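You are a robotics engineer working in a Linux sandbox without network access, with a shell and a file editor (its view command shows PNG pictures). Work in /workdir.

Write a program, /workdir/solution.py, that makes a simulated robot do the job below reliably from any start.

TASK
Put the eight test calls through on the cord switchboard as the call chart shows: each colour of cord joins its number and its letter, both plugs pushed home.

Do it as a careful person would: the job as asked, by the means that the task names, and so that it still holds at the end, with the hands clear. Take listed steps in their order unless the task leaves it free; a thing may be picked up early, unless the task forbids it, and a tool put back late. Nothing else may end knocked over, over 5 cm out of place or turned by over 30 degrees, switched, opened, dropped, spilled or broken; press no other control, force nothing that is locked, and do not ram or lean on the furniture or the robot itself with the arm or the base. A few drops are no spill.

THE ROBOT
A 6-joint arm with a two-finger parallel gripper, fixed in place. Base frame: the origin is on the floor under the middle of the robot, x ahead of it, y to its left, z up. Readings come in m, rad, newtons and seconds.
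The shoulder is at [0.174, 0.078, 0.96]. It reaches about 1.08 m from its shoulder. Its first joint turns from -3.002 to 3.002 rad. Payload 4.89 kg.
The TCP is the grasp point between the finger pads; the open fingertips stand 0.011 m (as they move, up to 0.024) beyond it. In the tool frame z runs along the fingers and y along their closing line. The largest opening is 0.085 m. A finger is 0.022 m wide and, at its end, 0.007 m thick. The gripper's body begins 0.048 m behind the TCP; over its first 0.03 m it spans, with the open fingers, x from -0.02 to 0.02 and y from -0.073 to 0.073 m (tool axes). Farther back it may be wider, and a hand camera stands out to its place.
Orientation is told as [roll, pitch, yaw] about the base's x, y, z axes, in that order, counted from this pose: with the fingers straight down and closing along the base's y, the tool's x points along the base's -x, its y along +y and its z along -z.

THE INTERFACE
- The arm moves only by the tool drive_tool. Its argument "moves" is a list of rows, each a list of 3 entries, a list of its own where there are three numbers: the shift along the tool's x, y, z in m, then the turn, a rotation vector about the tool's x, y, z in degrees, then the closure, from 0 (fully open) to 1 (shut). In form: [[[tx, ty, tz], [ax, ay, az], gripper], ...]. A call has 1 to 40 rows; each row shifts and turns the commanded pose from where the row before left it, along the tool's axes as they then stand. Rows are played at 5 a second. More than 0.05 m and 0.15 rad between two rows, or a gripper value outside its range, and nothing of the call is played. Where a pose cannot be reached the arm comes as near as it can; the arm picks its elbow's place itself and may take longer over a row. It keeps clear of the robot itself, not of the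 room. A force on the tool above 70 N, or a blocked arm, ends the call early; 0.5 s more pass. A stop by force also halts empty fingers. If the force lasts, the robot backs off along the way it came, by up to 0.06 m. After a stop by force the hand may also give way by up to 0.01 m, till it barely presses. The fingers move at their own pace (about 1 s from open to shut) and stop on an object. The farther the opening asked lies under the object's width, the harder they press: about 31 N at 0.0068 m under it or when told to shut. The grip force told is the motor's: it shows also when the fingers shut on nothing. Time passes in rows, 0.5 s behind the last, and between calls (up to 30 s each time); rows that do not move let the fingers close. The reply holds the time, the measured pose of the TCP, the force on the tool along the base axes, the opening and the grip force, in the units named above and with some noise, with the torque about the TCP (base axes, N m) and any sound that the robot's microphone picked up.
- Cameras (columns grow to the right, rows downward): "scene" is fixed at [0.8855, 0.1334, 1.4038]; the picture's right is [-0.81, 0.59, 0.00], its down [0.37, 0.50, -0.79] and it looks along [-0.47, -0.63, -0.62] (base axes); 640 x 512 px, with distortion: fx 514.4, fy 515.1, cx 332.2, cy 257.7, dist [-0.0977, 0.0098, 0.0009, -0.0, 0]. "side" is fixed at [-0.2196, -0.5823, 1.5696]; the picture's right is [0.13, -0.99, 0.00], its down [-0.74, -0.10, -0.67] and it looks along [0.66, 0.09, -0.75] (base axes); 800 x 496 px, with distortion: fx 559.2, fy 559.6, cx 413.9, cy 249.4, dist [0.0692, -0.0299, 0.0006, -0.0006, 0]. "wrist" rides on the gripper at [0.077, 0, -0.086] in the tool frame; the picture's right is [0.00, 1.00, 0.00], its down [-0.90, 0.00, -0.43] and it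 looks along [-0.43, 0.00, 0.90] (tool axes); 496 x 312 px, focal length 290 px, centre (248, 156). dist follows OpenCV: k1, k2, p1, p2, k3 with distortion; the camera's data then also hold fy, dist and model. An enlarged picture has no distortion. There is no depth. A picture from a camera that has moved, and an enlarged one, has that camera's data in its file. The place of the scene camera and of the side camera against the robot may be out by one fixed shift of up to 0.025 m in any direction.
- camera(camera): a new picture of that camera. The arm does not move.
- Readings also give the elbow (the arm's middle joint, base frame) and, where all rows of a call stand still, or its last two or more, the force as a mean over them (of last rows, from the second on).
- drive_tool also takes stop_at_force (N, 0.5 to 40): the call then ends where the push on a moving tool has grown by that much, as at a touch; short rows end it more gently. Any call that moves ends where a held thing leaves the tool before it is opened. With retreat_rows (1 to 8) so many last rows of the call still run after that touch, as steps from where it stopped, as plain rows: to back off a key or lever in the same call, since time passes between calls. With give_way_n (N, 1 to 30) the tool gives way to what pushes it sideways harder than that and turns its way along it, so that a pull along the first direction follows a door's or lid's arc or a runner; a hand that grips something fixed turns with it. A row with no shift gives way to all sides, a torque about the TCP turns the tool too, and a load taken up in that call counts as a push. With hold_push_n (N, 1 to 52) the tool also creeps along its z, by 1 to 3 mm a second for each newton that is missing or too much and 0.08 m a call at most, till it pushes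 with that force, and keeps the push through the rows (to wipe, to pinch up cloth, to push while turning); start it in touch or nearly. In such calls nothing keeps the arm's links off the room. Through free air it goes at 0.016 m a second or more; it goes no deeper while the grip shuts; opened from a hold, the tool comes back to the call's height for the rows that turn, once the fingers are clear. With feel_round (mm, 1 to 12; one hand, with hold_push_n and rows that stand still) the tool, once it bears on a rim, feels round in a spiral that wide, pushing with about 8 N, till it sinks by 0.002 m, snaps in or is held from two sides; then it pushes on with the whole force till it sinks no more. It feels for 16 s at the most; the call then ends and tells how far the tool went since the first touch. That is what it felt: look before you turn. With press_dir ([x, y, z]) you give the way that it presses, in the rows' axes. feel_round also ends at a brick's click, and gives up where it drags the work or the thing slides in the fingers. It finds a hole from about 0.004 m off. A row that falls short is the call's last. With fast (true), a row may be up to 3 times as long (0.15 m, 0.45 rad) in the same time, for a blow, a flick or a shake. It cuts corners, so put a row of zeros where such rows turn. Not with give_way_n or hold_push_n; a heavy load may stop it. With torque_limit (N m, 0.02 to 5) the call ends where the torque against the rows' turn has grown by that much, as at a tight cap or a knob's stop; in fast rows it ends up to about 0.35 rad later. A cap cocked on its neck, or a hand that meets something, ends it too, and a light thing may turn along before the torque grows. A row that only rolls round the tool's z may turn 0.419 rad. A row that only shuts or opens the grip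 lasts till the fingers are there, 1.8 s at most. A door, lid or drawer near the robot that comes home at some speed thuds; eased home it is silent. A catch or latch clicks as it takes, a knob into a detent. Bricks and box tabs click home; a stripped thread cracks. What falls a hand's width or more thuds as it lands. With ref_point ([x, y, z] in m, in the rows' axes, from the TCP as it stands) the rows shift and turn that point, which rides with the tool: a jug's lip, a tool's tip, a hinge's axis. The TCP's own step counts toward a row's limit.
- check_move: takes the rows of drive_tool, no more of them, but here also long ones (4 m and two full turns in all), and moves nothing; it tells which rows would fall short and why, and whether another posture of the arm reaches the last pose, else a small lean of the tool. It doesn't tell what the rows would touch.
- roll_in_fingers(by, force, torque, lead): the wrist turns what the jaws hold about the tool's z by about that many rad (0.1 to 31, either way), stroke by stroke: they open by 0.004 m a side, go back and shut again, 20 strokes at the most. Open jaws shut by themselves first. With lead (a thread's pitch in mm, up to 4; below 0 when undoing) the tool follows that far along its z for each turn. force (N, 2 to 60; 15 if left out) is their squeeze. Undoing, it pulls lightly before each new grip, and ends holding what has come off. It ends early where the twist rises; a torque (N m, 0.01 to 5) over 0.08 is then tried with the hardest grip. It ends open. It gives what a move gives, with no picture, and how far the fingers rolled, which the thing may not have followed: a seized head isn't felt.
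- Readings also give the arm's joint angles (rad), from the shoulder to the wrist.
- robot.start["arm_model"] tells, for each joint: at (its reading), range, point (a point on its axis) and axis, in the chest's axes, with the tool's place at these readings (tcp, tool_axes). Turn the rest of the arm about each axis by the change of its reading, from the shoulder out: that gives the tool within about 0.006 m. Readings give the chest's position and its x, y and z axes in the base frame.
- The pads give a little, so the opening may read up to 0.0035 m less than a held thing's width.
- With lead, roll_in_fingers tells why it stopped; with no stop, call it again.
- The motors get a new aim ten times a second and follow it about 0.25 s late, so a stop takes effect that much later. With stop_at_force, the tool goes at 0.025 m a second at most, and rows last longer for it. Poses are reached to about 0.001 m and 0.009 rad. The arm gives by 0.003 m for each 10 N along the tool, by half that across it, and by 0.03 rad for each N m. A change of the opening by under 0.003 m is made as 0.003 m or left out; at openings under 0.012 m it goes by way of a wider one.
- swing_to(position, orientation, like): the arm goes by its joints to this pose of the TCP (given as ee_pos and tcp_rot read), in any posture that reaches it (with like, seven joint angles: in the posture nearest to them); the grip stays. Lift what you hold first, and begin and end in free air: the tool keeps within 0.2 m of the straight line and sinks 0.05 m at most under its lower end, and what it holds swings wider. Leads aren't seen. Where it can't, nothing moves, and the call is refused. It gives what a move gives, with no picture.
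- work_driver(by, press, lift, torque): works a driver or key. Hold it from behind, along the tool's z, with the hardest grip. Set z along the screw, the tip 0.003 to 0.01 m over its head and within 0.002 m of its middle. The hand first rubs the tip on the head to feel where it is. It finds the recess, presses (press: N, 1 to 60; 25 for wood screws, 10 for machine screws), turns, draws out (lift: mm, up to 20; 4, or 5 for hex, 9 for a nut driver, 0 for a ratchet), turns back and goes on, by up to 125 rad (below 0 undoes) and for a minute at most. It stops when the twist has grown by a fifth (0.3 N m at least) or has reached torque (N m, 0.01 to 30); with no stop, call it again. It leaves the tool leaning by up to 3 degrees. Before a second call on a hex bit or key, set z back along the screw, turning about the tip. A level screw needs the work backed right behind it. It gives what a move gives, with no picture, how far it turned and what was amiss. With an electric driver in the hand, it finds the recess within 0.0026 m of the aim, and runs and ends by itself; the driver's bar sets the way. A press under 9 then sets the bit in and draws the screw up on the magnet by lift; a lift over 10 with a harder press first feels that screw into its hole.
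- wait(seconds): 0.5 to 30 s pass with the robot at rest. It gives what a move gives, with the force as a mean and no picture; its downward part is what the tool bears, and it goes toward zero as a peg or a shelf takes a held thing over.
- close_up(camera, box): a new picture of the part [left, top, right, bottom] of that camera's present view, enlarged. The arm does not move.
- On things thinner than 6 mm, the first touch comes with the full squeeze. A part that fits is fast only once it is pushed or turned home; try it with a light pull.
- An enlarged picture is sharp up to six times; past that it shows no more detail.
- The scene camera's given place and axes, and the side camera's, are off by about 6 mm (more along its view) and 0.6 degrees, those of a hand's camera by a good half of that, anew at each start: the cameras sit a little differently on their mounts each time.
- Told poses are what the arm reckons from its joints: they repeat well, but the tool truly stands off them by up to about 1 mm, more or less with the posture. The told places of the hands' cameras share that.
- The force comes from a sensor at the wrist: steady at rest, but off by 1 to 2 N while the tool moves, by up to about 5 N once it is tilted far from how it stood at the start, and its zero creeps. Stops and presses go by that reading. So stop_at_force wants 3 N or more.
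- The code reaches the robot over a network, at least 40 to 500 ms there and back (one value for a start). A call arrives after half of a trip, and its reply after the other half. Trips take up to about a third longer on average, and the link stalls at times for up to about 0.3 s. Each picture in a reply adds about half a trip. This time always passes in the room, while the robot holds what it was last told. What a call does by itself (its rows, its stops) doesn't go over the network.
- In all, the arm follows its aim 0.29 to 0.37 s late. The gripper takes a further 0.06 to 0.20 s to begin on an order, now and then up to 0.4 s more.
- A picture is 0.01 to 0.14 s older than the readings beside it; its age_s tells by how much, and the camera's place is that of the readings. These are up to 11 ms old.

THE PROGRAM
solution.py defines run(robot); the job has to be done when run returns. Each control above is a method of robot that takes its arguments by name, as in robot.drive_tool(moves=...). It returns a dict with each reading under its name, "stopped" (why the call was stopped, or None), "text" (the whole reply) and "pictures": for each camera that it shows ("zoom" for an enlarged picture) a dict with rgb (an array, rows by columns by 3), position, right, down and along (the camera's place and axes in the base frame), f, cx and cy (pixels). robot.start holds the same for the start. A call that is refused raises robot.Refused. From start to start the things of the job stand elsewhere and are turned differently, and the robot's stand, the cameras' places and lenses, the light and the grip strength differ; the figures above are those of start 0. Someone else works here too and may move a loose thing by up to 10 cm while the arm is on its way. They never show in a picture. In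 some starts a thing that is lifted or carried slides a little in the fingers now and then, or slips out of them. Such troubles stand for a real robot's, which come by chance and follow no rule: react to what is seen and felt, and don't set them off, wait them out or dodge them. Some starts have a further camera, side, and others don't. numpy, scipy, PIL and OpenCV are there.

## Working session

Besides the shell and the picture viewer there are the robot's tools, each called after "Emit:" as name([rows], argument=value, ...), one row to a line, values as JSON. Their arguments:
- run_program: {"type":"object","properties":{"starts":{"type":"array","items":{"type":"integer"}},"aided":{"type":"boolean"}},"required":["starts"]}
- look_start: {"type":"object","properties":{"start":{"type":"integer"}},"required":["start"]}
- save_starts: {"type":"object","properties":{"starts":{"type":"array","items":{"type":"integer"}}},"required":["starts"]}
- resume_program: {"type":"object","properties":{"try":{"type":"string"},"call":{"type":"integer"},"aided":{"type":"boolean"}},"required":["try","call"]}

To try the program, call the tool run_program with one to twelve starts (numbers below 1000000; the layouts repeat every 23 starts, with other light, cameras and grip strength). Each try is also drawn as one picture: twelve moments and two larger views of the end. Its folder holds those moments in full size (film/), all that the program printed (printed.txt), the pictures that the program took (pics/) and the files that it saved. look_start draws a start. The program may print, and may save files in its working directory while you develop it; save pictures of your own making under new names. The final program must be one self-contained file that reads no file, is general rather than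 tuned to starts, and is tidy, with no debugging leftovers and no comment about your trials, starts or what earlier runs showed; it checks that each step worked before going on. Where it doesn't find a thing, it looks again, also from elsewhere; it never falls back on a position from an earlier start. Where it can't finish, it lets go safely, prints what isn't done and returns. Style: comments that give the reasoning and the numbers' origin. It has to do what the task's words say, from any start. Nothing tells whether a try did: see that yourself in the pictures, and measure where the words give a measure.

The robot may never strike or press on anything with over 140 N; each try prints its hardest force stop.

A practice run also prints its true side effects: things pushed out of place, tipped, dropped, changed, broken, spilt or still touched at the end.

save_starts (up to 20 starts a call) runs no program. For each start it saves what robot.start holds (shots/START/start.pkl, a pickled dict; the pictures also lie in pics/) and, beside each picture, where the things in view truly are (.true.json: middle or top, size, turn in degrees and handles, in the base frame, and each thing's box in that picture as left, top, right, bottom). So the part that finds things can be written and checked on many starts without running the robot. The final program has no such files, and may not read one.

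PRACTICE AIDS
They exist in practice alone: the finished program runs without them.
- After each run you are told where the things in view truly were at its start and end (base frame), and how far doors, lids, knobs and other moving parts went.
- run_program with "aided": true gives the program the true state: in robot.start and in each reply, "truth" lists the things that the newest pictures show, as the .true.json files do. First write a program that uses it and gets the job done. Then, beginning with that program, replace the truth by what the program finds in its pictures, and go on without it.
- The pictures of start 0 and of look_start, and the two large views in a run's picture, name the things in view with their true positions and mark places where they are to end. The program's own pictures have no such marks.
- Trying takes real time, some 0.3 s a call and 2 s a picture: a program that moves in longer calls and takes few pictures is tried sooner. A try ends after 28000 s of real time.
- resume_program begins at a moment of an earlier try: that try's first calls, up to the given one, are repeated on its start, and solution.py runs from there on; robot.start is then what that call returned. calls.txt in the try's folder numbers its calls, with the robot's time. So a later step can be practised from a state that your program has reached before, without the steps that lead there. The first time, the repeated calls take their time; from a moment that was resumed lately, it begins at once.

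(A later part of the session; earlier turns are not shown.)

```bash
cd /workdir/dev; cat src/c_arm.py src/d_plug.py
```

```text
class Kinematics:
    """Closed-form joint angles of the six-joint arm, elbow up and wrist as at the start."""

    def __init__(self, start):
        model = start["arm_model"]
        used = [k for k, axis in enumerate(model["axis"]) if np.any(axis)]
        chest = np.array(start["chest position"])
        point = np.array(model["point"])[used] + chest
        self.range = np.array(model["range"])[used]
        self.foot = point[0]
        side = np.array(model["axis"])[used[1]]
        tcp, tool_z = np.array(model["tcp"]) + chest, np.array(model["tool_axes"][2])
        self.hand = (tcp - point[4]) @ tool_z
        wrist = tcp - self.hand * tool_z
        self.offset = (wrist - self.foot) @ side
        flat = point - np.outer((point - self.foot) @ side, side)
        self.upper, self.fore = np.linalg.norm(np.diff(flat[1:4], axis=0), axis=1)
        self.knuckle = np.linalg.norm(wrist - point[4])

    def solve(self, position, axes):
        """Joint angles, and the places of elbow, forearm's end, first and second wrist joint."""
        wrist = position - self.hand * axes[:, 2]
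        span = np.hypot(*(wrist - self.foot)[:2])
        if span < 2 * self.offset:
            return None
        swing = heading(wrist - self.foot) - np.arcsin(self.offset / span)
        out, side = level(swing), level(swing + np.pi / 2)
        link = unit(np.cross(side, axes[:, 2]))
        first = wrist + self.knuckle * link
        reach, rise = (first - self.foot) @ out, (first - self.foot)[2]
        bend = (reach ** 2 + rise ** 2 - self.upper ** 2 - self.fore ** 2) / (2 * self.upper * self.fore)
        if abs(bend) > 1:
            return None
        elbow = np.arccos(bend)
        lift = np.arctan2(reach, rise) - np.arctan2(self.fore * np.sin(elbow), self.upper + self.fore * bend)
        nod = wrap(lift + elbow + np.arctan2(-link[2], -link @ out) - np.pi / 2) + np.pi / 2
        roll = np.arctan2(np.cross(link, axes[:, 0]) @ axes[:, 2], link @ axes[:, 0])
        angles = np.array([swing, lift, elbow, nod, np.arccos(side @ axes[:, 2]), roll])
        knee = self.foot + self.upper * (out * np.sin(lift) + UP * np.cos(lift))
        return angles, np.array([knee, first - self.offset * side, first, wrist])


class Pose:
    """A place of the TCP with a level closing line (see hand_axes)."""

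    def __init__(self, position, yaw, tilt):
        self.position, self.yaw, self.tilt = np.array(position, float), float(yaw), float(tilt)
        self.axes = hand_axes(yaw, tilt)

    def shifted(self, shift):
        return Pose(self.position + shift, self.yaw, self.tilt)

    def towards(self, other, step, step_angle):
        """Poses on the straight way to other, other included."""
        angle = np.hypot(other.yaw - self.yaw, other.tilt - self.tilt)
        count = int(max(np.linalg.norm(other.position - self.position) / step, angle / step_angle)) + 1
        return [Pose(self.position + part * (other.position - self.position),
                     self.yaw + part * (other.yaw - self.yaw), self.tilt + part * (other.tilt - self.tilt))
                for part in np.arange(1, count + 1) / count]


FULL_OPENING = 0.085
SIGHT_LEAN = np.radians(18)


class Arm:
    """The robot's controls, in poses of the base frame."""

    def __init__(self, robot):
        self.robot = robot
        self.kinematics = Kinematics(robot.start)
        self.mount = np.zeros(6)
        self.opening = FULL_OPENING
        self.take(robot.start)
        self.aim = (self.position, self.axes)
        position, axes = View(robot.start["pictures"]["wrist"]).told
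        self.camera = (self.axes.T @ (position - self.position), self.axes.T @ axes)

    def take(self, reading):
        self.reading = reading
        self.position = np.array(reading["ee_pos"], float)
        self.axes = Rotation.from_euler("xyz", reading["tcp_rot"]).as_matrix() @ TOOL_AT_ZERO
        self.force = np.array(reading["wrist_force"], float)
        self.width = reading["width"]
        return reading

    def pose_at(self, position, yaw, tilt):
        """A pose whose yaw is counted from the heading at which the last joint is in mid range."""
        middle = heading(np.asarray(position) - self.kinematics.foot) + np.pi - 0.2
        return Pose(position, middle + wrap(yaw - middle), tilt)

    @property
    def pose(self):
        position, axes = self.aim
        yaw = heading(np.cross(UP, axes[:, 1]))
        return self.pose_at(position, yaw, np.arctan2(axes[:, 2] @ level(yaw), -axes[2, 2]))

    def drive(self, targets, **options):
        """Play one row for each (position, axes); tell whether all of them ran."""
        for begin in range(0, len(targets), 40):
            position, axes = self.aim
            rows = []
            for next_position, next_axes in targets[begin:begin + 40]:
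                rotvec = Rotation.from_matrix(axes.T @ next_axes).as_rotvec(degrees=True)
                rows.append([(axes.T @ (next_position - position)).tolist(), rotvec.tolist(),
                             float(1 - self.opening / FULL_OPENING)])
                position, axes = next_position, next_axes
            self.take(self.robot.drive_tool(moves=rows, **options))
            if self.reading["stopped"] or "out of reach" in self.reading["text"]:
                self.aim = (self.position, self.axes)
                return False
            self.aim = (position, axes)
        return True

    def move(self, *poses, step=0.04, **options):
        way = [self.pose]
        for pose in poses:
            way += way[-1].towards(pose, step, 0.13)
        return self.drive([(pose.position, pose.axes) for pose in way[1:]], **options)

    def settle(self, pose):
        """Come to rest on pose. A stop by force leaves the commanded pose unknown by a little; this clears that."""
        self.move(pose, step=0.02)
        self.rest()
        self.aim = (self.position, self.axes)
        self.drive([(pose.position, pose.axes)] * 2)

    def grip(self, opening):
        self.opening = opening
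        self.drive([self.aim])
        return self.width

    def rest(self, seconds=0.5):
        self.take(self.robot.wait(seconds=seconds))

    def look(self, camera="wrist"):
        view = View(self.robot.camera(camera=camera)["pictures"][camera])
        return view.remount(self.mount) if camera == "wrist" else view

    def zoom(self, points, camera="wrist"):
        """An enlarged picture that shows these points, as far as the camera sees them."""
        whole = View(self.robot.start["pictures"][camera])
        if camera == "wrist":
            whole.told = (self.position + self.axes @ self.camera[0], self.axes @ self.camera[1])
            whole.remount(self.mount)
        pixels = whole.pixels(np.reshape(points, (-1, 3)))
        half = whole.size / 2 * np.clip(np.max(np.ptp(pixels, axis=0) / whole.size), 1 / 6, 1)
        middle = np.clip((pixels.min(0) + pixels.max(0)) / 2, half, whole.size - half)
        box = [int(round(edge)) for edge in (*(middle - half), *(middle + half))]
        view = View(self.robot.close_up(camera=camera, box=box)["pictures"]["zoom"])
        return view.remount(self.mount) if camera == "wrist" else view

    def looking_at(self, point, distance, yaw, tilt):
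        """The pose from which the wrist camera sees point, a little above its middle and clear of the fingers."""
        sight = hand_axes(yaw, tilt - SIGHT_LEAN)[:, 2]
        return self.pose_at(point - distance * sight - hand_axes(yaw, tilt) @ self.camera[0], yaw, tilt)

PIN_LENGTH, PIN_R = 0.030, 0.0032
BARREL_END, BARREL_R = 0.064, 0.00725
PLUG_LENGTH = 0.074
BARREL_MIDDLE = (PIN_LENGTH + BARREL_END) / 2
HUES = {"red": 3, "orange": 23, "yellow": 47, "green": 130, "blue": 222, "purple": 273}


def plug_probes():
    """Spots just inside and outside a plug's outline: way back from the tip, way off the axis,
    how far an end face bulges there when seen aslant, and their weights for brass and for barrel."""
    rows = []
    for inward in (-2.4, -1.4, -0.5, 0.5, 1.4, 2.4):
        sign = np.sign(inward)
        rows += [(inward, off, 0, sign, 0) for off in (-0.8, 0.8)]
        for side in (-1, 1):
            rows += [(back, side * (3.1 - inward), 0, sign, 0) for back in (3, 12, 17, 21, 25)]
            rows += [(back, side * (7.2 - inward), 0, 0, sign) for back in (34, 43, 52, 60)]
            rows += [(30 + inward, side * 5.3, -4.9, 0, sign), (64 - inward, side * 5.7, 4.4, 0, sign)]
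    rows = np.array(rows) * [1e-3, 1e-3, 1e-3, 1, 1]
    rows[:, 3:] /= (rows[:, 3:] > 0).sum(0)
    return rows.T


PROBES = plug_probes()


def tones(view):
    """Brightness, redness and yellowness as logarithms. Shade changes only the first, so it counts little."""
    if not hasattr(view, "tones"):
        mix = np.array([[0.07, 0.07, 0.07], [1, -1, 0], [0.5, 0.5, -1]], np.float32)
        view.tones = np.log(cv2.GaussianBlur(view.rgb, (0, 0), 0.7) + 15) @ mix.T
    return view.tones


def brass(tone):
    """1 for the hue of a pin, 0 for grey, red, orange or green."""
    red, green_over_blue = tone[..., 1], tone[..., 2] - tone[..., 1] / 2
    return np.clip(green_over_blue / 0.3 - 0.4, 0, 1) * np.clip(2 - abs(red - 0.1) / 0.22, 0, 1)


def likeness(tone, colour, ground):
    """1 for the given tone, 0 for that of the ground or for any other."""
    span = colour - ground
    share = (tone - ground) @ span / (span @ span + 0.005)
    stray = np.linalg.norm(tone - ground - share[..., None] * span, axis=-1) / (np.linalg.norm(span) + 0.1)
    return np.clip(1.5 * np.minimum(share, 1) - 0.25 - stray, 0, 1)


def colour_name(rgb, ground):
    """The cord colour nearest to rgb, on a ground of the given colour."""
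    hue, saturation, _ = cv2.cvtColor(np.float32([[rgb]]) / 255, cv2.COLOR_RGB2HSV)[0, 0]
    if saturation < 0.33 or max(rgb) < 45:
        return "white" if np.mean(rgb) > 0.8 * np.mean(ground) else "black"
    return min(HUES, key=lambda name: abs(wrap(np.radians(hue - HUES[name]))))


def pin_direction(yaw, dip):
    return np.stack([np.cos(yaw) * np.cos(dip), np.sin(yaw) * np.cos(dip), -np.sin(dip)], -1)


class Plug:
    """The middle of a plug's barrel, and the heading and dip of the way its pin points."""

    def __init__(self, pose, colour=None):
        self.pose, self.colour = np.array(pose, float), colour
        self.quality = self.score = 0.4
        self.tones = None
        self.middle, (self.yaw, self.dip) = self.pose[:3], self.pose[3:]
        self.axis = pin_direction(self.yaw, self.dip)
        self.tip = self.middle + BARREL_MIDDLE * self.axis

    def at(self, back):
        return self.tip - np.multiply.outer(back, self.axis)

    def patch(self, view, first, last, offsets, image=None):
        """What a picture shows on a stretch of the plug's axis, at some offsets from it."""
        across = unit(np.cross(self.axis, self.middle - view.position))
        points = self.at(np.linspace(first, last, 12)) + np.multiply.outer(offsets, across)[:, None]
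        return view.sample(view.pixels(points), image)

    def shades(self, view, image=None):
        """The barrel's colour, and that of the ground beside the plug."""
        return (np.median(self.patch(view, 0.037, 0.057, np.linspace(-0.004, 0.004, 5), image), axis=(0, 1)),
                np.median(self.patch(view, 0.0, 0.07, np.array([-0.02, -0.016, -0.012, 0.012, 0.016, 0.02]), image), axis=(0, 1)))


def plug_match(view, poses, barrel, ground):
    """For each pose, how well pin and barrel stand out from what is round them, each up to 1."""
    back, off, bulge, *weights = PROBES
    axis = pin_direction(poses[:, 3], poses[:, 4])[:, None]
    sight = unit(poses[:, None, :3] + (BARREL_MIDDLE - back[:, None]) * axis - view.position)
    across = np.cross(axis, sight)
    sine = np.maximum(np.linalg.norm(across, axis=-1), 0.3)
    back = back + bulge * abs(np.sum(axis * sight, axis=-1)) / sine
    pixels = view.pixels(poses[:, None, :3] + (BARREL_MIDDLE - back)[..., None] * axis + (off / sine)[..., None] * across)
    tone, inside = view.sample(pixels, tones(view)), view.inside(pixels)
    return np.column_stack([(brass(tone) * inside) @ weights[0], (likeness(tone, barrel, ground) * inside) @ weights[1]])


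def fit_plug(views, guess, spread, rounds=10, tries=120, shades=None):
    """The pose near guess that matches the pictures best. Each column of spread is a way it may be off."""
    shades = shades or [guess.shades(views[0], tones(views[0]))] * len(views)
    random = np.random.default_rng(0)
    mean, root = np.zeros(spread.shape[1]), np.eye(spread.shape[1])
    for _ in range(rounds):
        steps = mean + random.normal(size=(tries, len(mean))) @ root.T
        poses = guess.pose + steps @ spread.T
        merit = sum(plug_match(view, poses, *shade).mean(1) for view, shade in zip(views, shades))
        elite = steps[np.argsort(0.004 * np.sum(steps ** 2, axis=1) - merit)[:tries // 7]]
        root = np.linalg.cholesky((elite - mean).T @ (elite - mean) / len(elite) * 0.8 + 0.2 * root @ root.T)
        mean = elite.mean(0)
    plug = Plug(guess.pose + spread @ mean, guess.colour)
    match = np.maximum([plug_match(view, plug.pose[None], *shade)[0] for view, shade in zip(views, shades)], 0)
    plug.quality = np.sqrt(match.prod(1)).mean()
    return plug


def on_a_level(shift, angle):
    return np.diag([shift, shift, 0, angle, 0])[:, [0, 1, 3]]


def cord_side(view, plug):
    """Above 0 where a cord of the barrel's colour leaves the tail, below where it seems to leave the tip."""
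    sweep, shades = np.linspace(-0.010, 0.010, 15), plug.shades(view, tones(view))
    ahead, behind = (likeness(plug.patch(view, *stretch, sweep, tones(view)), *shades).max(0).mean()
                     for stretch in ((-0.014, -0.004), (0.098, 0.108)))
    return behind - ahead


def spot_barrels(view, centre, half):
    """(middle, heading) of even bars of a barrel's size near the level of centre, the best first."""
    step = 0.0015
    hits = []
    ground = np.median(tones(view)[::4, ::4], axis=(0, 1))
    for yaw in np.radians(np.arange(0, 180, 10)):
        grid = plane_grid(centre, level(yaw), level(yaw + np.pi / 2), (half, half), step)
        pixels = view.pixels(grid)
        tone = view.sample(pixels, tones(view))
        barrel, flank, shoulder = (cv2.blur(tone, size) for size in ((19, 7), (19, 3), (3, 9)))
        spread = np.sqrt(np.maximum((cv2.blur(tone * tone, (19, 7)) - barrel * barrel).sum(-1), 0))

        def unlike(other, shift, axis):
            gap = barrel - np.roll(other, shift, axis)
            return np.sqrt(np.einsum("ijc,ijc->ij", gap, gap))

        sides = np.sqrt(unlike(flank, 7, 0) * unlike(flank, -7, 0))
        ends = np.sqrt(unlike(shoulder, 14, 1) * unlike(shoulder, -14, 1))
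        contrast = np.minimum(np.sqrt(sides * np.minimum(1.5 * ends, sides)), 1.5 * np.linalg.norm(barrel - ground, axis=-1))
        pin = cv2.blur(brass(tone), (15, 5))
        pinned = np.clip(np.maximum(np.roll(pin, 21, 1), np.roll(pin, -21, 1)) / 0.3, 0, 1)
        score = contrast / (contrast + spread + 0.07) * np.sqrt(pinned) * view.inside(pixels)
        peak = (score == cv2.dilate(score, np.ones((7, 15)))) & (score > 0.4)
        hits += [(value, spot, yaw) for value, spot in zip(score[peak], grid[peak])]
    found = []
    for _, spot, yaw in sorted(hits, key=lambda hit: -hit[0]):
        if all(np.linalg.norm(spot - other) > 0.012 for other, _ in found):
            found.append((spot, yaw))
    return found[:30]


def spot_plugs(view, centre, half):
    """The plugs that one picture shows, taken to lie on the level of centre; the surest first."""
    plugs = []
    for spot, yaw in spot_barrels(view, centre, half):
        for way in (yaw, yaw + np.pi):
            guess = Plug([*spot, way, 0])
            if brass(guess.patch(view, 0, 0.028, np.linspace(-0.006, 0.006, 7), tones(view))).mean() > 0.05:
                plug = fit_plug([view], guess, on_a_level(0.002, 0.07), rounds=6, tries=56)
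                plug.colour, plug.tones = colour_name(*plug.shades(view)), plug.shades(view, tones(view))
                # A yellow cord looks like a pin, but it goes on where a pin would end.
                plug.score = plug.quality * min(1, 0.8 + 0.5 * cord_side(view, plug))
                plugs.append(plug)
    return distinct(plugs)


def distinct(plugs):
    """Of plugs that take up the same place, the surest."""
    kept = []
    for plug in sorted(plugs, key=lambda plug: -plug.score):
        line = plug.at(np.linspace(0.015, BARREL_END, 8))
        if plug.score > 0.2 and all(np.linalg.norm(line - other.middle, axis=1).min() > 0.009 for other in kept):
            kept.append(plug)
    return kept


def raise_plug(plug, top_view, side_view):
    """A plug spotted from above, with the height and dip that a second picture gives it."""
    ray = unit(top_view.position - plug.middle)
    shades = [plug.shades(top_view, tones(top_view))] * 2
    heights, dips = np.meshgrid(np.arange(-0.004, 0.075, 0.002), np.radians(np.arange(-45, 61, 3)))
    # Turning about the line that keeps the plug's picture in the top view on its axis.
    lift = unit(ray - (ray @ plug.axis) * plug.axis)
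    axes = np.cos(dips).reshape(-1, 1) * plug.axis - np.sin(dips).reshape(-1, 1) * lift
    poses = np.column_stack([plug.middle + heights.reshape(-1, 1) * ray, np.arctan2(axes[:, 1], axes[:, 0]), -np.arcsin(axes[:, 2])])
    merit = sum(plug_match(view, poses, *shades[0]).mean(1) for view in (top_view, side_view))
    best = Plug(poses[np.argmax(merit)], plug.colour)
    raised = fit_plug([top_view, side_view], best, np.diag([0.0015, 0.0015, 0.002, 0.03, 0.05]), shades=shades)
    raised.score, raised.tones = plug.score, plug.tones
    return raised



def rested(plug, table):
    """The plug with no more dip than its height leaves room for. Shadows bias the dip; the height is good to 1 mm."""
    rise = plug.middle[2] - table - BARREL_R
    rise *= rise > 0.0012
    on_barrel = rise / (BARREL_END - BARREL_MIDDLE)
    on_tip = (rise + BARREL_R - PIN_R) / (BARREL_MIDDLE - PIN_R)
    result = Plug([*plug.middle[:2], table + BARREL_R + rise, plug.yaw,
                   np.arcsin(np.clip(np.sin(plug.dip - 0.02), -on_barrel, min(on_barrel, on_tip)))], plug.colour)
    result.score, result.tones = plug.score, plug.tones
    return result


def uncovered(views, plugs, board):
    """The colours whose cord shows without a break from plug to plug, so that no other lies across it."""
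    step, half = 0.0008, np.array([0.56, 0.28])
    grid = plane_grid(board.centre + (0.004 - BOARD_HEIGHT) * UP, board.axes[:, 0], board.axes[:, 1], half, step)
    tone, nearest = np.zeros(grid.shape, np.float32), np.ones(grid.shape[:2])
    for view in views:
        pixels = view.pixels(grid)
        off_middle = abs(2 * pixels / view.size - 1).max(-1)
        better = off_middle < nearest
        tone[better], nearest[better] = view.sample(pixels, tones(view))[better], off_middle[better]
    colours = sorted({plug.colour for plug in plugs})
    cells = {colour: [tuple(np.int32((board.local(plug.middle)[:2] + half) / step)[::-1]) for plug in plugs if plug.colour == colour]
             for colour in colours}
    spans = np.array([np.mean([np.subtract(*plug.tones) for plug in plugs if plug.colour == colour], axis=0) for colour in colours])
    ground = cv2.resize(cv2.medianBlur(tone[::12, ::12], 5), tone.shape[1::-1])
    along = (tone - ground) @ unit(spans).T
    winner = along.argmax(-1)
    winner[(along.max(-1) < 0.35 * np.linalg.norm(spans, axis=1)[winner]) | (nearest == 1)] = -1
    free = set()
    for index, colour in enumerate(colours):
        # Gaps that shade or glare leave in a cord are bridged, but not where another cord fills them.
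        own, other = np.uint8(winner == index), np.uint8((winner >= 0) & (winner != index))
        _, parts = cv2.connectedComponents(own | cv2.dilate(own, np.ones((9, 9))) & ~cv2.dilate(other, np.ones((3, 3))))
        ends = [set(parts[max(row - 8, 0):row + 9, max(column - 8, 0):column + 9].ravel()) - {0} for row, column in cells[colour]]
        if len(ends) == 2 and ends[0] & ends[1]:
            free.add(colour)
    uncovered.debug = (winner, colours)
    return free
```

```bash
cd /workdir/dev; cat src/e_chart.py src/f_room.py
```

```text
CHART_WIDTH, CHART_HEIGHT, CHART_LEAN = 0.422, 0.302, np.radians(30)
CELLS = np.array([(x, 0.224 - 0.0605 * row) for x in (-0.1035, 0.1035) for row in range(4)])
BAR_RISE, BAR_HALF, BADGE_SHIFT = 0.006, np.array([0.050, 0.0062]), 0.0705
LABEL_SHIFT = 0.021


class Chart:
    """The call chart, by the middle of its lower edge and the heading of its lines."""

    def __init__(self, x, y, table, yaw):
        self.foot, self.yaw = np.array([x, y, table]), yaw
        self.right, self.back = level(yaw), level(yaw + np.pi / 2)
        self.up = UP * np.cos(CHART_LEAN) + self.back * np.sin(CHART_LEAN)

    def at(self, places):
        return self.foot + places[..., :1] * self.right + places[..., 1:] * self.up


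def find_chart(view, board):
    """The place behind the board where the eight colour bars stand out most from their cells."""
    def bar_contrast(feet, yaw, along, rim):
        spots = np.array([[(x, y) for x in along] for y in (0, BAR_HALF[1] + rim, -BAR_HALF[1] - rim)])
        points = Chart(0, 0, board.table, yaw).at(CELLS[:, None, None] + [0, BAR_RISE] + spots)
        pixels = view.pixels(points.reshape(-1, 3) + feet[:, None])
        tone = view.sample(pixels, tones(view)).reshape(len(feet), *points.shape)
        bar = tone[:, :, :1].mean(3, keepdims=True)
        contrast = np.linalg.norm(tone[:, :, 1:] - bar, axis=-1).mean(-1).min(-1)
        uneven = np.linalg.norm(tone[:, :, :1] - bar, axis=-1).mean((2, 3))
        return np.clip((contrast - 2 * uneven) / (contrast + 0.2), 0, 1).mean(1)

    def best(centre, right, half, step, yaws, along, rim):
        feet = plane_grid(centre, right * step[0] / step[1], np.cross(UP, right), half, step[1]).reshape(-1, 3)
        scores = np.array([bar_contrast(feet, yaw, along, rim) for yaw in yaws])
        turn_index, foot_index = np.unravel_index(np.argmax(scores), scores.shape)
        return scores.max(), feet[foot_index], yaws[turn_index]

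    behind = (board.centre - 0.3 * board.axes[:, 1]) * [1, 1, 0]
    _, foot, yaw = best(behind, board.axes[:, 0], (0.12, 0.22), (0.015, 0.006),
                        board.yaw + np.pi + np.radians(np.arange(-39, 40, 3)), (-0.035, 0, 0.035), 0.005)
    score, foot, yaw = best(foot, level(yaw), (0.021, 0.012), (0.0015, 0.0015), yaw + np.radians(np.arange(-4, 4.1, 1)),
                            np.linspace(-0.048, 0.048, 9), 0.002)
    return score, Chart(*foot[:2], board.table, yaw)


def glyph(view, centre, right, down, half):
    """The ink of a printed character, brought to a standard place and size."""
    light = view.sample(view.pixels(plane_grid(centre, right, down, half, half[1] / 24))).mean(-1)
    paper, dark = np.percentile(light, (75, 4))
    ink = np.clip(1.5 * (paper - light) / (paper - dark + 1) - 0.5, 0, 1).astype(np.float32)
    _, labels, stats, _ = cv2.connectedComponentsWithStats(np.uint8(ink > 0.15))
    core = labels[12:-12, labels.shape[1] // 4:-(labels.shape[1] // 4)]
    ink *= np.isin(labels, core[core > 0])
    moments = cv2.moments(ink + 1e-6)
    middle = np.array([moments["m10"], moments["m01"]]) / moments["m00"]
    scale = np.sqrt(np.array([moments["mu20"], moments["mu02"]]) / moments["m00"]) / 6
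    standard = cv2.warpAffine(ink, np.column_stack([np.diag(scale), middle - 15.5 * scale]), (32, 32),
                              flags=cv2.WARP_INVERSE_MAP | cv2.INTER_LINEAR)
    standard = cv2.GaussianBlur(standard, (0, 0), 1.0).ravel()
    return unit(standard - standard.mean() + 1e-9)


def read_chart(view, chart, board, board_views):
    """{colour: (number, letter)} and the weakest match of a character with the board's labels."""
    jacks, weakest = [], 1
    for names, side in ((JACKS[:8], -1), (JACKS[8:], 1)):
        badges = [glyph(view, chart.at(cell + [side * BADGE_SHIFT, 0]), chart.right, -chart.up, (0.0145, 0.0155))
                  for cell in CELLS]
        match = np.zeros((8, 8))
        for column, name in enumerate(names):
            place = board.jack(name) + side * LABEL_SHIFT * board.axes[:, 1]
            for seen in board_views:
                if seen.inside(seen.pixels(place), 12):
                    label = glyph(seen, place, -board.axes[:, 0], board.axes[:, 1], (0.010, 0.0075))
                    match[:, column] = np.maximum(match[:, column], np.dot(badges, label))
        cells, columns = linear_sum_assignment(-match)
        jacks.append([names[column] for column in columns])
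        weakest = min(weakest, match[cells, columns].min())
    colours = []
    for cell in CELLS:
        bar, paper = (view.sample(view.pixels(plane_grid(chart.at(cell + [0, rise]), chart.right, chart.up, (0.03, 0.002), 0.002)))
                      for rise in (BAR_RISE, BAR_RISE + 0.012))
        colours.append(colour_name(np.median(bar, axis=(0, 1)), np.median(paper, axis=(0, 1))))
    return dict(zip(colours, zip(*jacks))), weakest

PAD_CORNER = np.array([-0.011, 0.0, 0.024])
WIDE, NARROW, HELD = 0.030, 0.023, 0.0145


def box_points(low, high, step):
    """Points on the faces of a box."""
    lines = [np.linspace(a, b, int(np.ceil(abs(b - a) / step)) + 1) for a, b in zip(low, high)]
    points = np.stack(np.meshgrid(*lines), -1).reshape(-1, 3)
    return points[np.any(np.isclose(points, low) | np.isclose(points, high), axis=1)]


@lru_cache(maxsize=None)
def hand_points(opening):
    """The hand's skin in tool axes, for openings up to about 0.04 m."""
    inner = opening / 2
    finger = np.vstack([box_points((-0.011, inner, 0.006), (0.011, inner + 0.007, 0.024), 0.006),
                        box_points((-0.011, inner, -0.014), (0.011, inner + 0.013, 0.006), 0.008),
                        box_points((-0.014, inner + 0.004, -0.040), (0.014, inner + 0.031, -0.020), 0.014)])
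    angles = np.radians(np.arange(0, 360, 30))
    body = [(0.042 * np.cos(a), 0.042 * np.sin(a), z) for a in angles for z in np.arange(-0.1, -0.25, -0.025)]
    camera = [(x, y, z) for x, z in ((0.064, -0.092), (0.086, -0.083), (0.097, -0.107), (0.075, -0.116), (0.05, -0.1))
              for y in (-0.018, 0, 0.018)]
    return np.vstack([finger, finger * [1, -1, 1], body, camera,
                      box_points((-0.02, -0.055 - inner / 2, -0.080), (0.02, 0.055 + inner / 2, -0.048), 0.016),
                      box_points((-0.053, -0.017, -0.122), (-0.032, 0.017, -0.084), 0.019)])


def box_distance(local, half):
    excess = np.abs(local) - half
    return np.linalg.norm(np.maximum(excess, 0), axis=-1) + np.minimum(excess.max(-1), 0)


def plug_distance(points, plug):
    """From each point to a plug. Nothing gets under a plug from above, so points count as no lower than it."""
    points = np.maximum(points, [-np.inf, -np.inf, plug.middle[2]])
    back = np.clip((plug.tip - points) @ plug.axis, 0, PLUG_LENGTH)
    radius = np.where((back > PIN_LENGTH - 0.003) & (back < BARREL_END + 0.003), BARREL_R, PIN_R)
    return np.linalg.norm(points - plug.at(back), axis=-1) - radius


class Room:
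    """What the hand has to keep clear of: table, board, chart and seated plugs."""

    def __init__(self, kinematics, board):
        self.kinematics, self.board = kinematics, board
        self.chart = None
        self.seated = {}
        self.outline = None

    def standing(self, jack):
        return Plug([*(self.board.jack(jack) + (BARREL_MIDDLE - PIN_LENGTH) * UP), 0, np.pi / 2])

    def distance(self, points):
        """From each point to the nearest thing that stands on the table."""
        half = np.append(BOARD_HALF, BOARD_HEIGHT)
        gap = box_distance(self.board.local(points) + BOARD_HEIGHT * UP, half)
        if self.chart:
            # The chart counts as solid behind its face, where its stand is, and 0.01 m larger all round.
            chart, local = self.chart, points - self.chart.foot
            face = np.cross(chart.right, chart.up)
            gap = np.minimum(gap, np.max([local @ face, abs(local @ chart.right) - CHART_WIDTH / 2,
                                          local[..., 2] - CHART_HEIGHT * chart.up[2]], axis=0) - 0.01)
        if self.seated:
            local = self.board.local(points)[..., None, :] - self.board.local(np.array([*map(self.board.jack, self.seated)]))
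            above = local[..., 2] - (PLUG_LENGTH - PIN_LENGTH)
            aside = np.hypot(local[..., 0], local[..., 1]) - BARREL_R
            gap = np.minimum(gap, np.maximum(above, aside).min(-1))
        return gap

    def inland(self, point):
        """How far inside the table's outline a point lies."""
        return cv2.pointPolygonTest(self.outline, (float(point[0]), float(point[1])), True)

    def clearance(self, pose, opening):
        """The least gap between the robot and the room, or -1 where the arm cannot take the pose."""
        solution = self.kinematics.solve(pose.position, pose.axes)
        if solution is None:
            return -1
        angles, joints = solution
        limits = self.kinematics.range
        if angles[2] < 0.3 or np.sin(angles[4]) < 0.25 or np.any((angles < limits[:, 0] + 0.08) | (angles > limits[:, 1] - 0.08)):
            return -1
        hand = pose.position + hand_points(opening) @ pose.axes.T
        arm = np.vstack([joints[1:], (joints[0] + joints[1]) / 2])
        links = np.minimum(self.distance(arm), arm[:, 2] - self.board.table).min() - 0.075
        # Only the fingers may come down to the table.
        low = np.min(hand[:, 2] + 0.01 * (hand_points(opening)[:, 2] > 0)) - self.board.table
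        return min(self.distance(hand).min(), links, low)

    def way_clear(self, poses, opening, margin=0.004):
        return all(self.clearance(pose, opening) > margin
                   for first, last in zip(poses, poses[1:]) for pose in first.towards(last, 0.02, 0.1))

    def in_reach(self, pose):
        """The pose, drawn in towards the robot till the elbow is bent."""
        inward = unit((self.kinematics.foot - pose.position) * [1, 1, 0])
        for draw in np.arange(0, 0.5, 0.005):
            solution = self.kinematics.solve(pose.position + draw * inward, pose.axes)
            if solution and solution[0][2] > 0.4:
                return pose.shifted(draw * inward)
        return pose

    def aloft(self, pose, height):
        """The pose with the fingers straight down, at this height or above and drawn in till it is in reach and clear."""
        position = np.append(pose.position[:2], max(pose.position[2], self.board.table + height))
        inward = unit((self.kinematics.foot - position) * [1, 1, 0])
        for draw in np.arange(0, 0.4, 0.02):
            raised = Pose(position + draw * inward, pose.yaw, 0)
            if self.clearance(raised.shifted(-0.015 * inward), WIDE) > 0.005:
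                break
        return raised

    def climb(self, pose, height, opening):
        """A clear way from pose up to the cruising height, or None."""
        top = self.aloft(pose, height)
        for back, rise in ((0, 0.08), (0.08, 0), (0, 0.04), (0.04, 0), (0, 0)):
            if pose.position[2] + rise <= top.position[2] or not back + rise:
                way = [pose, pose.shifted(rise * UP - back * pose.axes[:, 2]), top]
                if self.way_clear(way, opening, 0.002):
                    return way
        return None


class Hold:
    """How a plug sits in the fingers: its tip in tool axes, and the hand's lean back over its cord."""

    def __init__(self, tip, lean, colour):
        self.tip, self.lean, self.colour = tip, lean, colour

    def plug(self, pose):
        dip = self.lean - pose.tilt
        middle = pose.position + pose.axes @ self.tip - BARREL_MIDDLE * pin_direction(pose.yaw, dip)
        return Plug([*middle, pose.yaw, dip], self.colour)


class Grasp:
    """A way to take a plug by its barrel, with the fingers leaning back over its cord by the given angle."""

    def __init__(self, plug, lean, floor, skew=0.0, by_sleeve=False):
        self.plug, self.lean, self.skew, self.by_sleeve = plug, lean, skew, by_sleeve
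        if by_sleeve:
            back = BARREL_END + 0.004 + (0.022 * np.cos(lean) if lean >= 0 else 0.006 * np.tan(-lean))
        else:
            back = BARREL_END - 0.002 - 0.006 * np.tan(lean) if lean >= 0 else 0.044
        self.openings = (0.014, 0.009) if by_sleeve else (WIDE, NARROW) if abs(skew) < 0.2 else (WIDE,)
        self.widths = (0.002, 0.009) if by_sleeve else (HELD - 0.001, HELD + 0.001)
        centre = plug.at(back)
        # A negative lean turns the hand round, so that the camera stays on its upper side.
        tilt = lean - plug.dip
        self.yaw, self.tilt = plug.yaw + skew + np.pi * (lean < 0), -tilt if lean < 0 else tilt
        axes = hand_axes(self.yaw, self.tilt)
        over = np.cos(plug.dip) * UP + np.sin(plug.dip) * level(plug.yaw + skew)
        lowest = min(0, (axes @ (PAD_CORNER * [-2, 0, 0]))[2])
        self.depth = min(0.0062, (centre[2] + lowest - floor - 0.0013) / max(over[2], 0.1))
        self.position = centre - self.depth * over - axes @ PAD_CORNER
        tip = centre + back * pin_direction(plug.yaw + skew, plug.dip)
        self.hold = Hold(axes.T @ (tip - self.position), lean, plug.colour)


def table_outline(views, board):
    """The convex outline of what has the colour of the table round the board."""
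    grid = plane_grid(board.centre - BOARD_HEIGHT * UP, board.axes[:, 0], board.axes[:, 1], (0.7, 0.5), 0.005)
    gap = box_distance(board.local(grid)[..., :2], BOARD_HALF)
    seen = [(view.sample(pixels, tones(view))[..., 1:], view.inside(pixels, 2))
            for view in views for pixels in [view.pixels(grid)]]
    table = np.median(np.concatenate([hue[inside & (gap > 0.05) & (gap < 0.15) & (board.local(grid)[..., 1] < 0.07)]
                                      for hue, inside in seen]), axis=0)
    like = np.any([inside & (np.linalg.norm((hue - table) * [1, 0.6], axis=-1) < 0.1) for hue, inside in seen], axis=0)
    like = cv2.morphologyEx(np.uint8(like), cv2.MORPH_OPEN, np.ones((3, 3))) | (gap < 0.03)
    _, parts = cv2.connectedComponents(cv2.morphologyEx(np.uint8(like), cv2.MORPH_CLOSE, np.ones((5, 5))))
    return cv2.convexHull(np.float32(grid[parts == parts[tuple(np.array(parts.shape) // 2)]][:, :2]))
```

```bash
cd /workdir/dev; cat src/g_lookout.py
```

```text
CRUISE = 0.32
TILES = [(-0.32, 0.105), (-0.32, -0.125), (0, -0.13), (0.32, -0.125), (0.32, 0.105), (0, 0.14)]
TILE_HALF = np.array([0.225, 0.14])


class Setback(Exception):
    """A step did not work; the job looks again and goes on from what it then sees."""


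def around(centre, half):
    return centre + half * np.array([[1, 0, 0], [-1, 0, 0], [0, 1, 0], [0, -1, 0]])


class Lookout:
    """Takes the wrist camera round the table, and keeps what it has seen."""

    def __init__(self, robot):
        self.arm = Arm(robot)
        self.room = None
        self.calls = {}
        self.loose = []
        self.free = set()

    @property
    def board(self):
        return self.room.board

    @property
    def front(self):
        """The heading from the numbers to the letters, which is towards the robot."""
        return self.board.yaw + np.pi / 2

    def on_table(self, x, y, height=BARREL_R):
        return self.board.centre + self.board.axes @ [x, y, height - BOARD_HEIGHT]

    def rectangle(self, centre, half):
        return centre + np.array([(x * half[0], y * half[1], 0) for x in (-1, 1) for y in (-1, 1)]) @ self.board.axes.T

    def open_jacks(self, colour):
        return [jack for jack in self.calls[colour] if jack not in self.room.seated]

    def travel(self, goal, height=CRUISE):
        here, opening = self.arm.pose, min(self.arm.opening, WIDE)
        up, down = self.room.climb(here, height, opening), self.room.climb(goal, height, opening)
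        if down is None:
            raise Setback("no clear way to a pose")
        way = [*(up or [here, self.room.aloft(here, height)]), *down[::-1]]
        lowest = min(here.position[2], goal.position[2]) - self.board.table
        if lowest > height - 0.08 and self.room.way_clear([here, goal], opening):
            way = [here, goal]
        if not self.arm.move(*way[1:]):
            raise Setback("the arm was stopped on its way")

    def view_from(self, point, distance, sight, swings=range(-90, 91, 15)):
        """Go where the wrist camera sees point as nearly along sight as the arm's reach allows."""
        options = []
        for swing in np.radians(swings):
            for tilt in np.radians(np.arange(-48, 50, 6)):
                miss = np.arccos(np.clip(hand_axes(self.front + swing, tilt - SIGHT_LEAN)[:, 2] @ unit(sight), -1, 1))
                options.append((miss + 0.1 * abs(swing), self.front + swing, tilt))
        for _, yaw, tilt in sorted(options):
            pose = self.arm.looking_at(point, distance, yaw, tilt)
            if self.room.clearance(pose, WIDE) > 0.02 and self.room.climb(pose, CRUISE, WIDE):
                return self.travel(pose)
        raise Setback("no place to look from")

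    def find_things(self):
        arm, start = self.arm, self.arm.robot.start
        found = [find_board(View(picture), 0.80, arm.kinematics.foot + [0.25, -0.3, 0], 0.9)
                 for name, picture in start["pictures"].items() if name != "wrist"]
        self.room = Room(arm.kinematics, max(found, key=lambda pair: pair[0])[1])
        self.travel(arm.looking_at(self.board.centre, 0.36, self.front, 0))
        views = [arm.look()]
        self.room.board = find_board(views[0], self.board.top, self.board.centre, 0.3)[1]
        self.travel(arm.looking_at(self.on_table(0, -0.33, 0.18), 0.5, self.front, np.radians(-40)))
        self.room.chart = find_chart(arm.look(), self.board)[1]
        for shift, distance, yaw, tilt in ((0.07, 0.25, 70, 35), (0.11, 0.22, 0, 12), (0, 0.2, 0, -30),
                                           (-0.11, 0.22, 0, 12), (-0.07, 0.25, -70, 35)):
            point = self.board.centre + shift * self.board.axes[:, 0]
            for further in (1, 1.3):
                pose = arm.looking_at(point, further * distance, self.front + np.radians(yaw), np.radians(tilt))
                if self.room.clearance(pose, WIDE) > 0.03 and self.room.climb(pose, 0.15, WIDE):
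                    self.travel(pose, 0.15)
                    views.append(arm.look())
                    break
        for search in (0.012, 0.003):
            rings = [see_rings(view.remount(arm.mount), self.board, search) for view in views]
            self.room.board, arm.mount, error = fit_board(rings, self.board, np.zeros(6))
        self.log("board", self.board.pose.round(4).tolist(), arm.mount * 1000, "err %.2f" % (error * 1000), [len(r[1]) for r in rings])

    def read_calls(self):
        for distance in (0.5, 0.42, 0.58):
            self.view_from(self.board.centre, distance - 0.08, -UP, [0])
            labels = [self.arm.zoom(self.rectangle(self.board.centre + side * 0.08 * self.board.axes[:, 0], (0.09, 0.075)))
                      for side in (-1, 1)]
            chart = self.room.chart
            self.view_from(chart.at(np.array([0, 0.17])), distance, np.cross(chart.up, chart.right))
            view = self.arm.zoom(chart.at(np.array([[-0.23, -0.02], [0.23, -0.02], [-0.23, 0.28], [0.23, 0.28]])))
            score, self.room.chart = find_chart(view, self.board)
            calls, weakest = read_chart(view, self.room.chart, self.board, labels)
            self.log("chart %.2f weakest %.2f" % (score, weakest), " ".join(k[:3] + v[0] + v[1] for k, v in calls.items()))
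            if len(calls) == 8 and weakest > 0.7:
                self.calls = calls
                return
        raise Setback("the chart could not be read")

    def plugs_in(self, view, centre, half):
        """The plugs on the table that a picture shows, without look-alikes on the board or the chart."""
        def in_the_open(plug):
            ray = plug.middle + np.outer(np.arange(0, 0.3, 0.01), unit(view.position - plug.middle))
            return self.room.distance(ray).min() > 0
        return [plug for plug in spot_plugs(view, centre, half) if plug.score > 0.33 and in_the_open(plug)]

    def note(self, plugs):
        """Keep the first of these plugs, as many of each colour as are not seated."""
        self.loose = [plug for colour in self.calls
                      for plug in [p for p in plugs if p.colour == colour][:len(self.open_jacks(colour))]]

    def survey(self):
        """Look over the table for the loose plugs: first where they were last seen, then if need be everywhere."""
        cords = [self.board.local(plug.at(np.array([0.05, 0.15, 0.25])))[:, :2] for plug in self.loose]
        likely = {int(np.argmin(np.max(abs(spot - TILES) / TILE_HALF, axis=1))) for cord in cords for spot in cord}
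        views, wide, plugs = [], [], []
        self.arm.opening = FULL_OPENING
        for batch in (likely, set(range(len(TILES))) - likely):
            for index in sorted(batch):
                centre = self.on_table(*TILES[index])
                self.view_from(centre, 0.46, -UP, [0])
                views.append(self.arm.zoom(self.rectangle(centre, TILE_HALF)))
                plugs += self.plugs_in(views[-1], centre, 0.27)
                if self.room.outline is None:
                    wide.append(self.arm.look())
            self.note(distinct(plugs))
            if len(self.loose) + len(self.room.seated) == len(JACKS) and all(plug.score > 0.42 for plug in self.loose):
                break
        if wide:
            self.room.outline = table_outline(wide, self.board)
        self.free = uncovered(views, self.loose, self.board) if self.loose else set()
        self.log("survey", " ".join("%s%.2f" % (p.colour[:3], p.score) for p in self.loose), "covered", {p.colour for p in self.loose} - self.free)

    def locate(self, colour, near, half=0.1):
        """The plugs of this colour near a place, measured from two directions."""
        toward = unit((near - self.arm.kinematics.foot) * [1, 1, 0])
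        outward = unit((near - self.board.centre) * [1, 1, 0])
        views = []
        for sight in (0.7 * toward - 0.3 * outward - UP, -UP):
            self.view_from(near, 0.40, sight)
            views.append(self.arm.zoom(around(near, half)))
        side, top = views
        found = self.plugs_in(top, near, 1.7 * half)
        for index, plug in enumerate(found):
            if plug.colour == colour:
                raised = raise_plug(plug, top, side)
                self.log("  raise", "%.2f %.2f" % (plug.quality, raised.quality), "z %.1f dip %.1f" % ((raised.middle[2] - self.board.table - BARREL_R) * 1000, np.degrees(raised.dip)))
                if raised.quality > 0.7 * plug.quality:
                    found[index] = rested(raised, self.board.table)
        unseen = [plug for plug in self.loose if plug.colour != colour and not top.inside(top.pixels(plug.at(np.array([0, PLUG_LENGTH]))), 5).all()]
        self.note(distinct(found + unseen))
        return [plug for plug in self.loose if plug.colour == colour]
```

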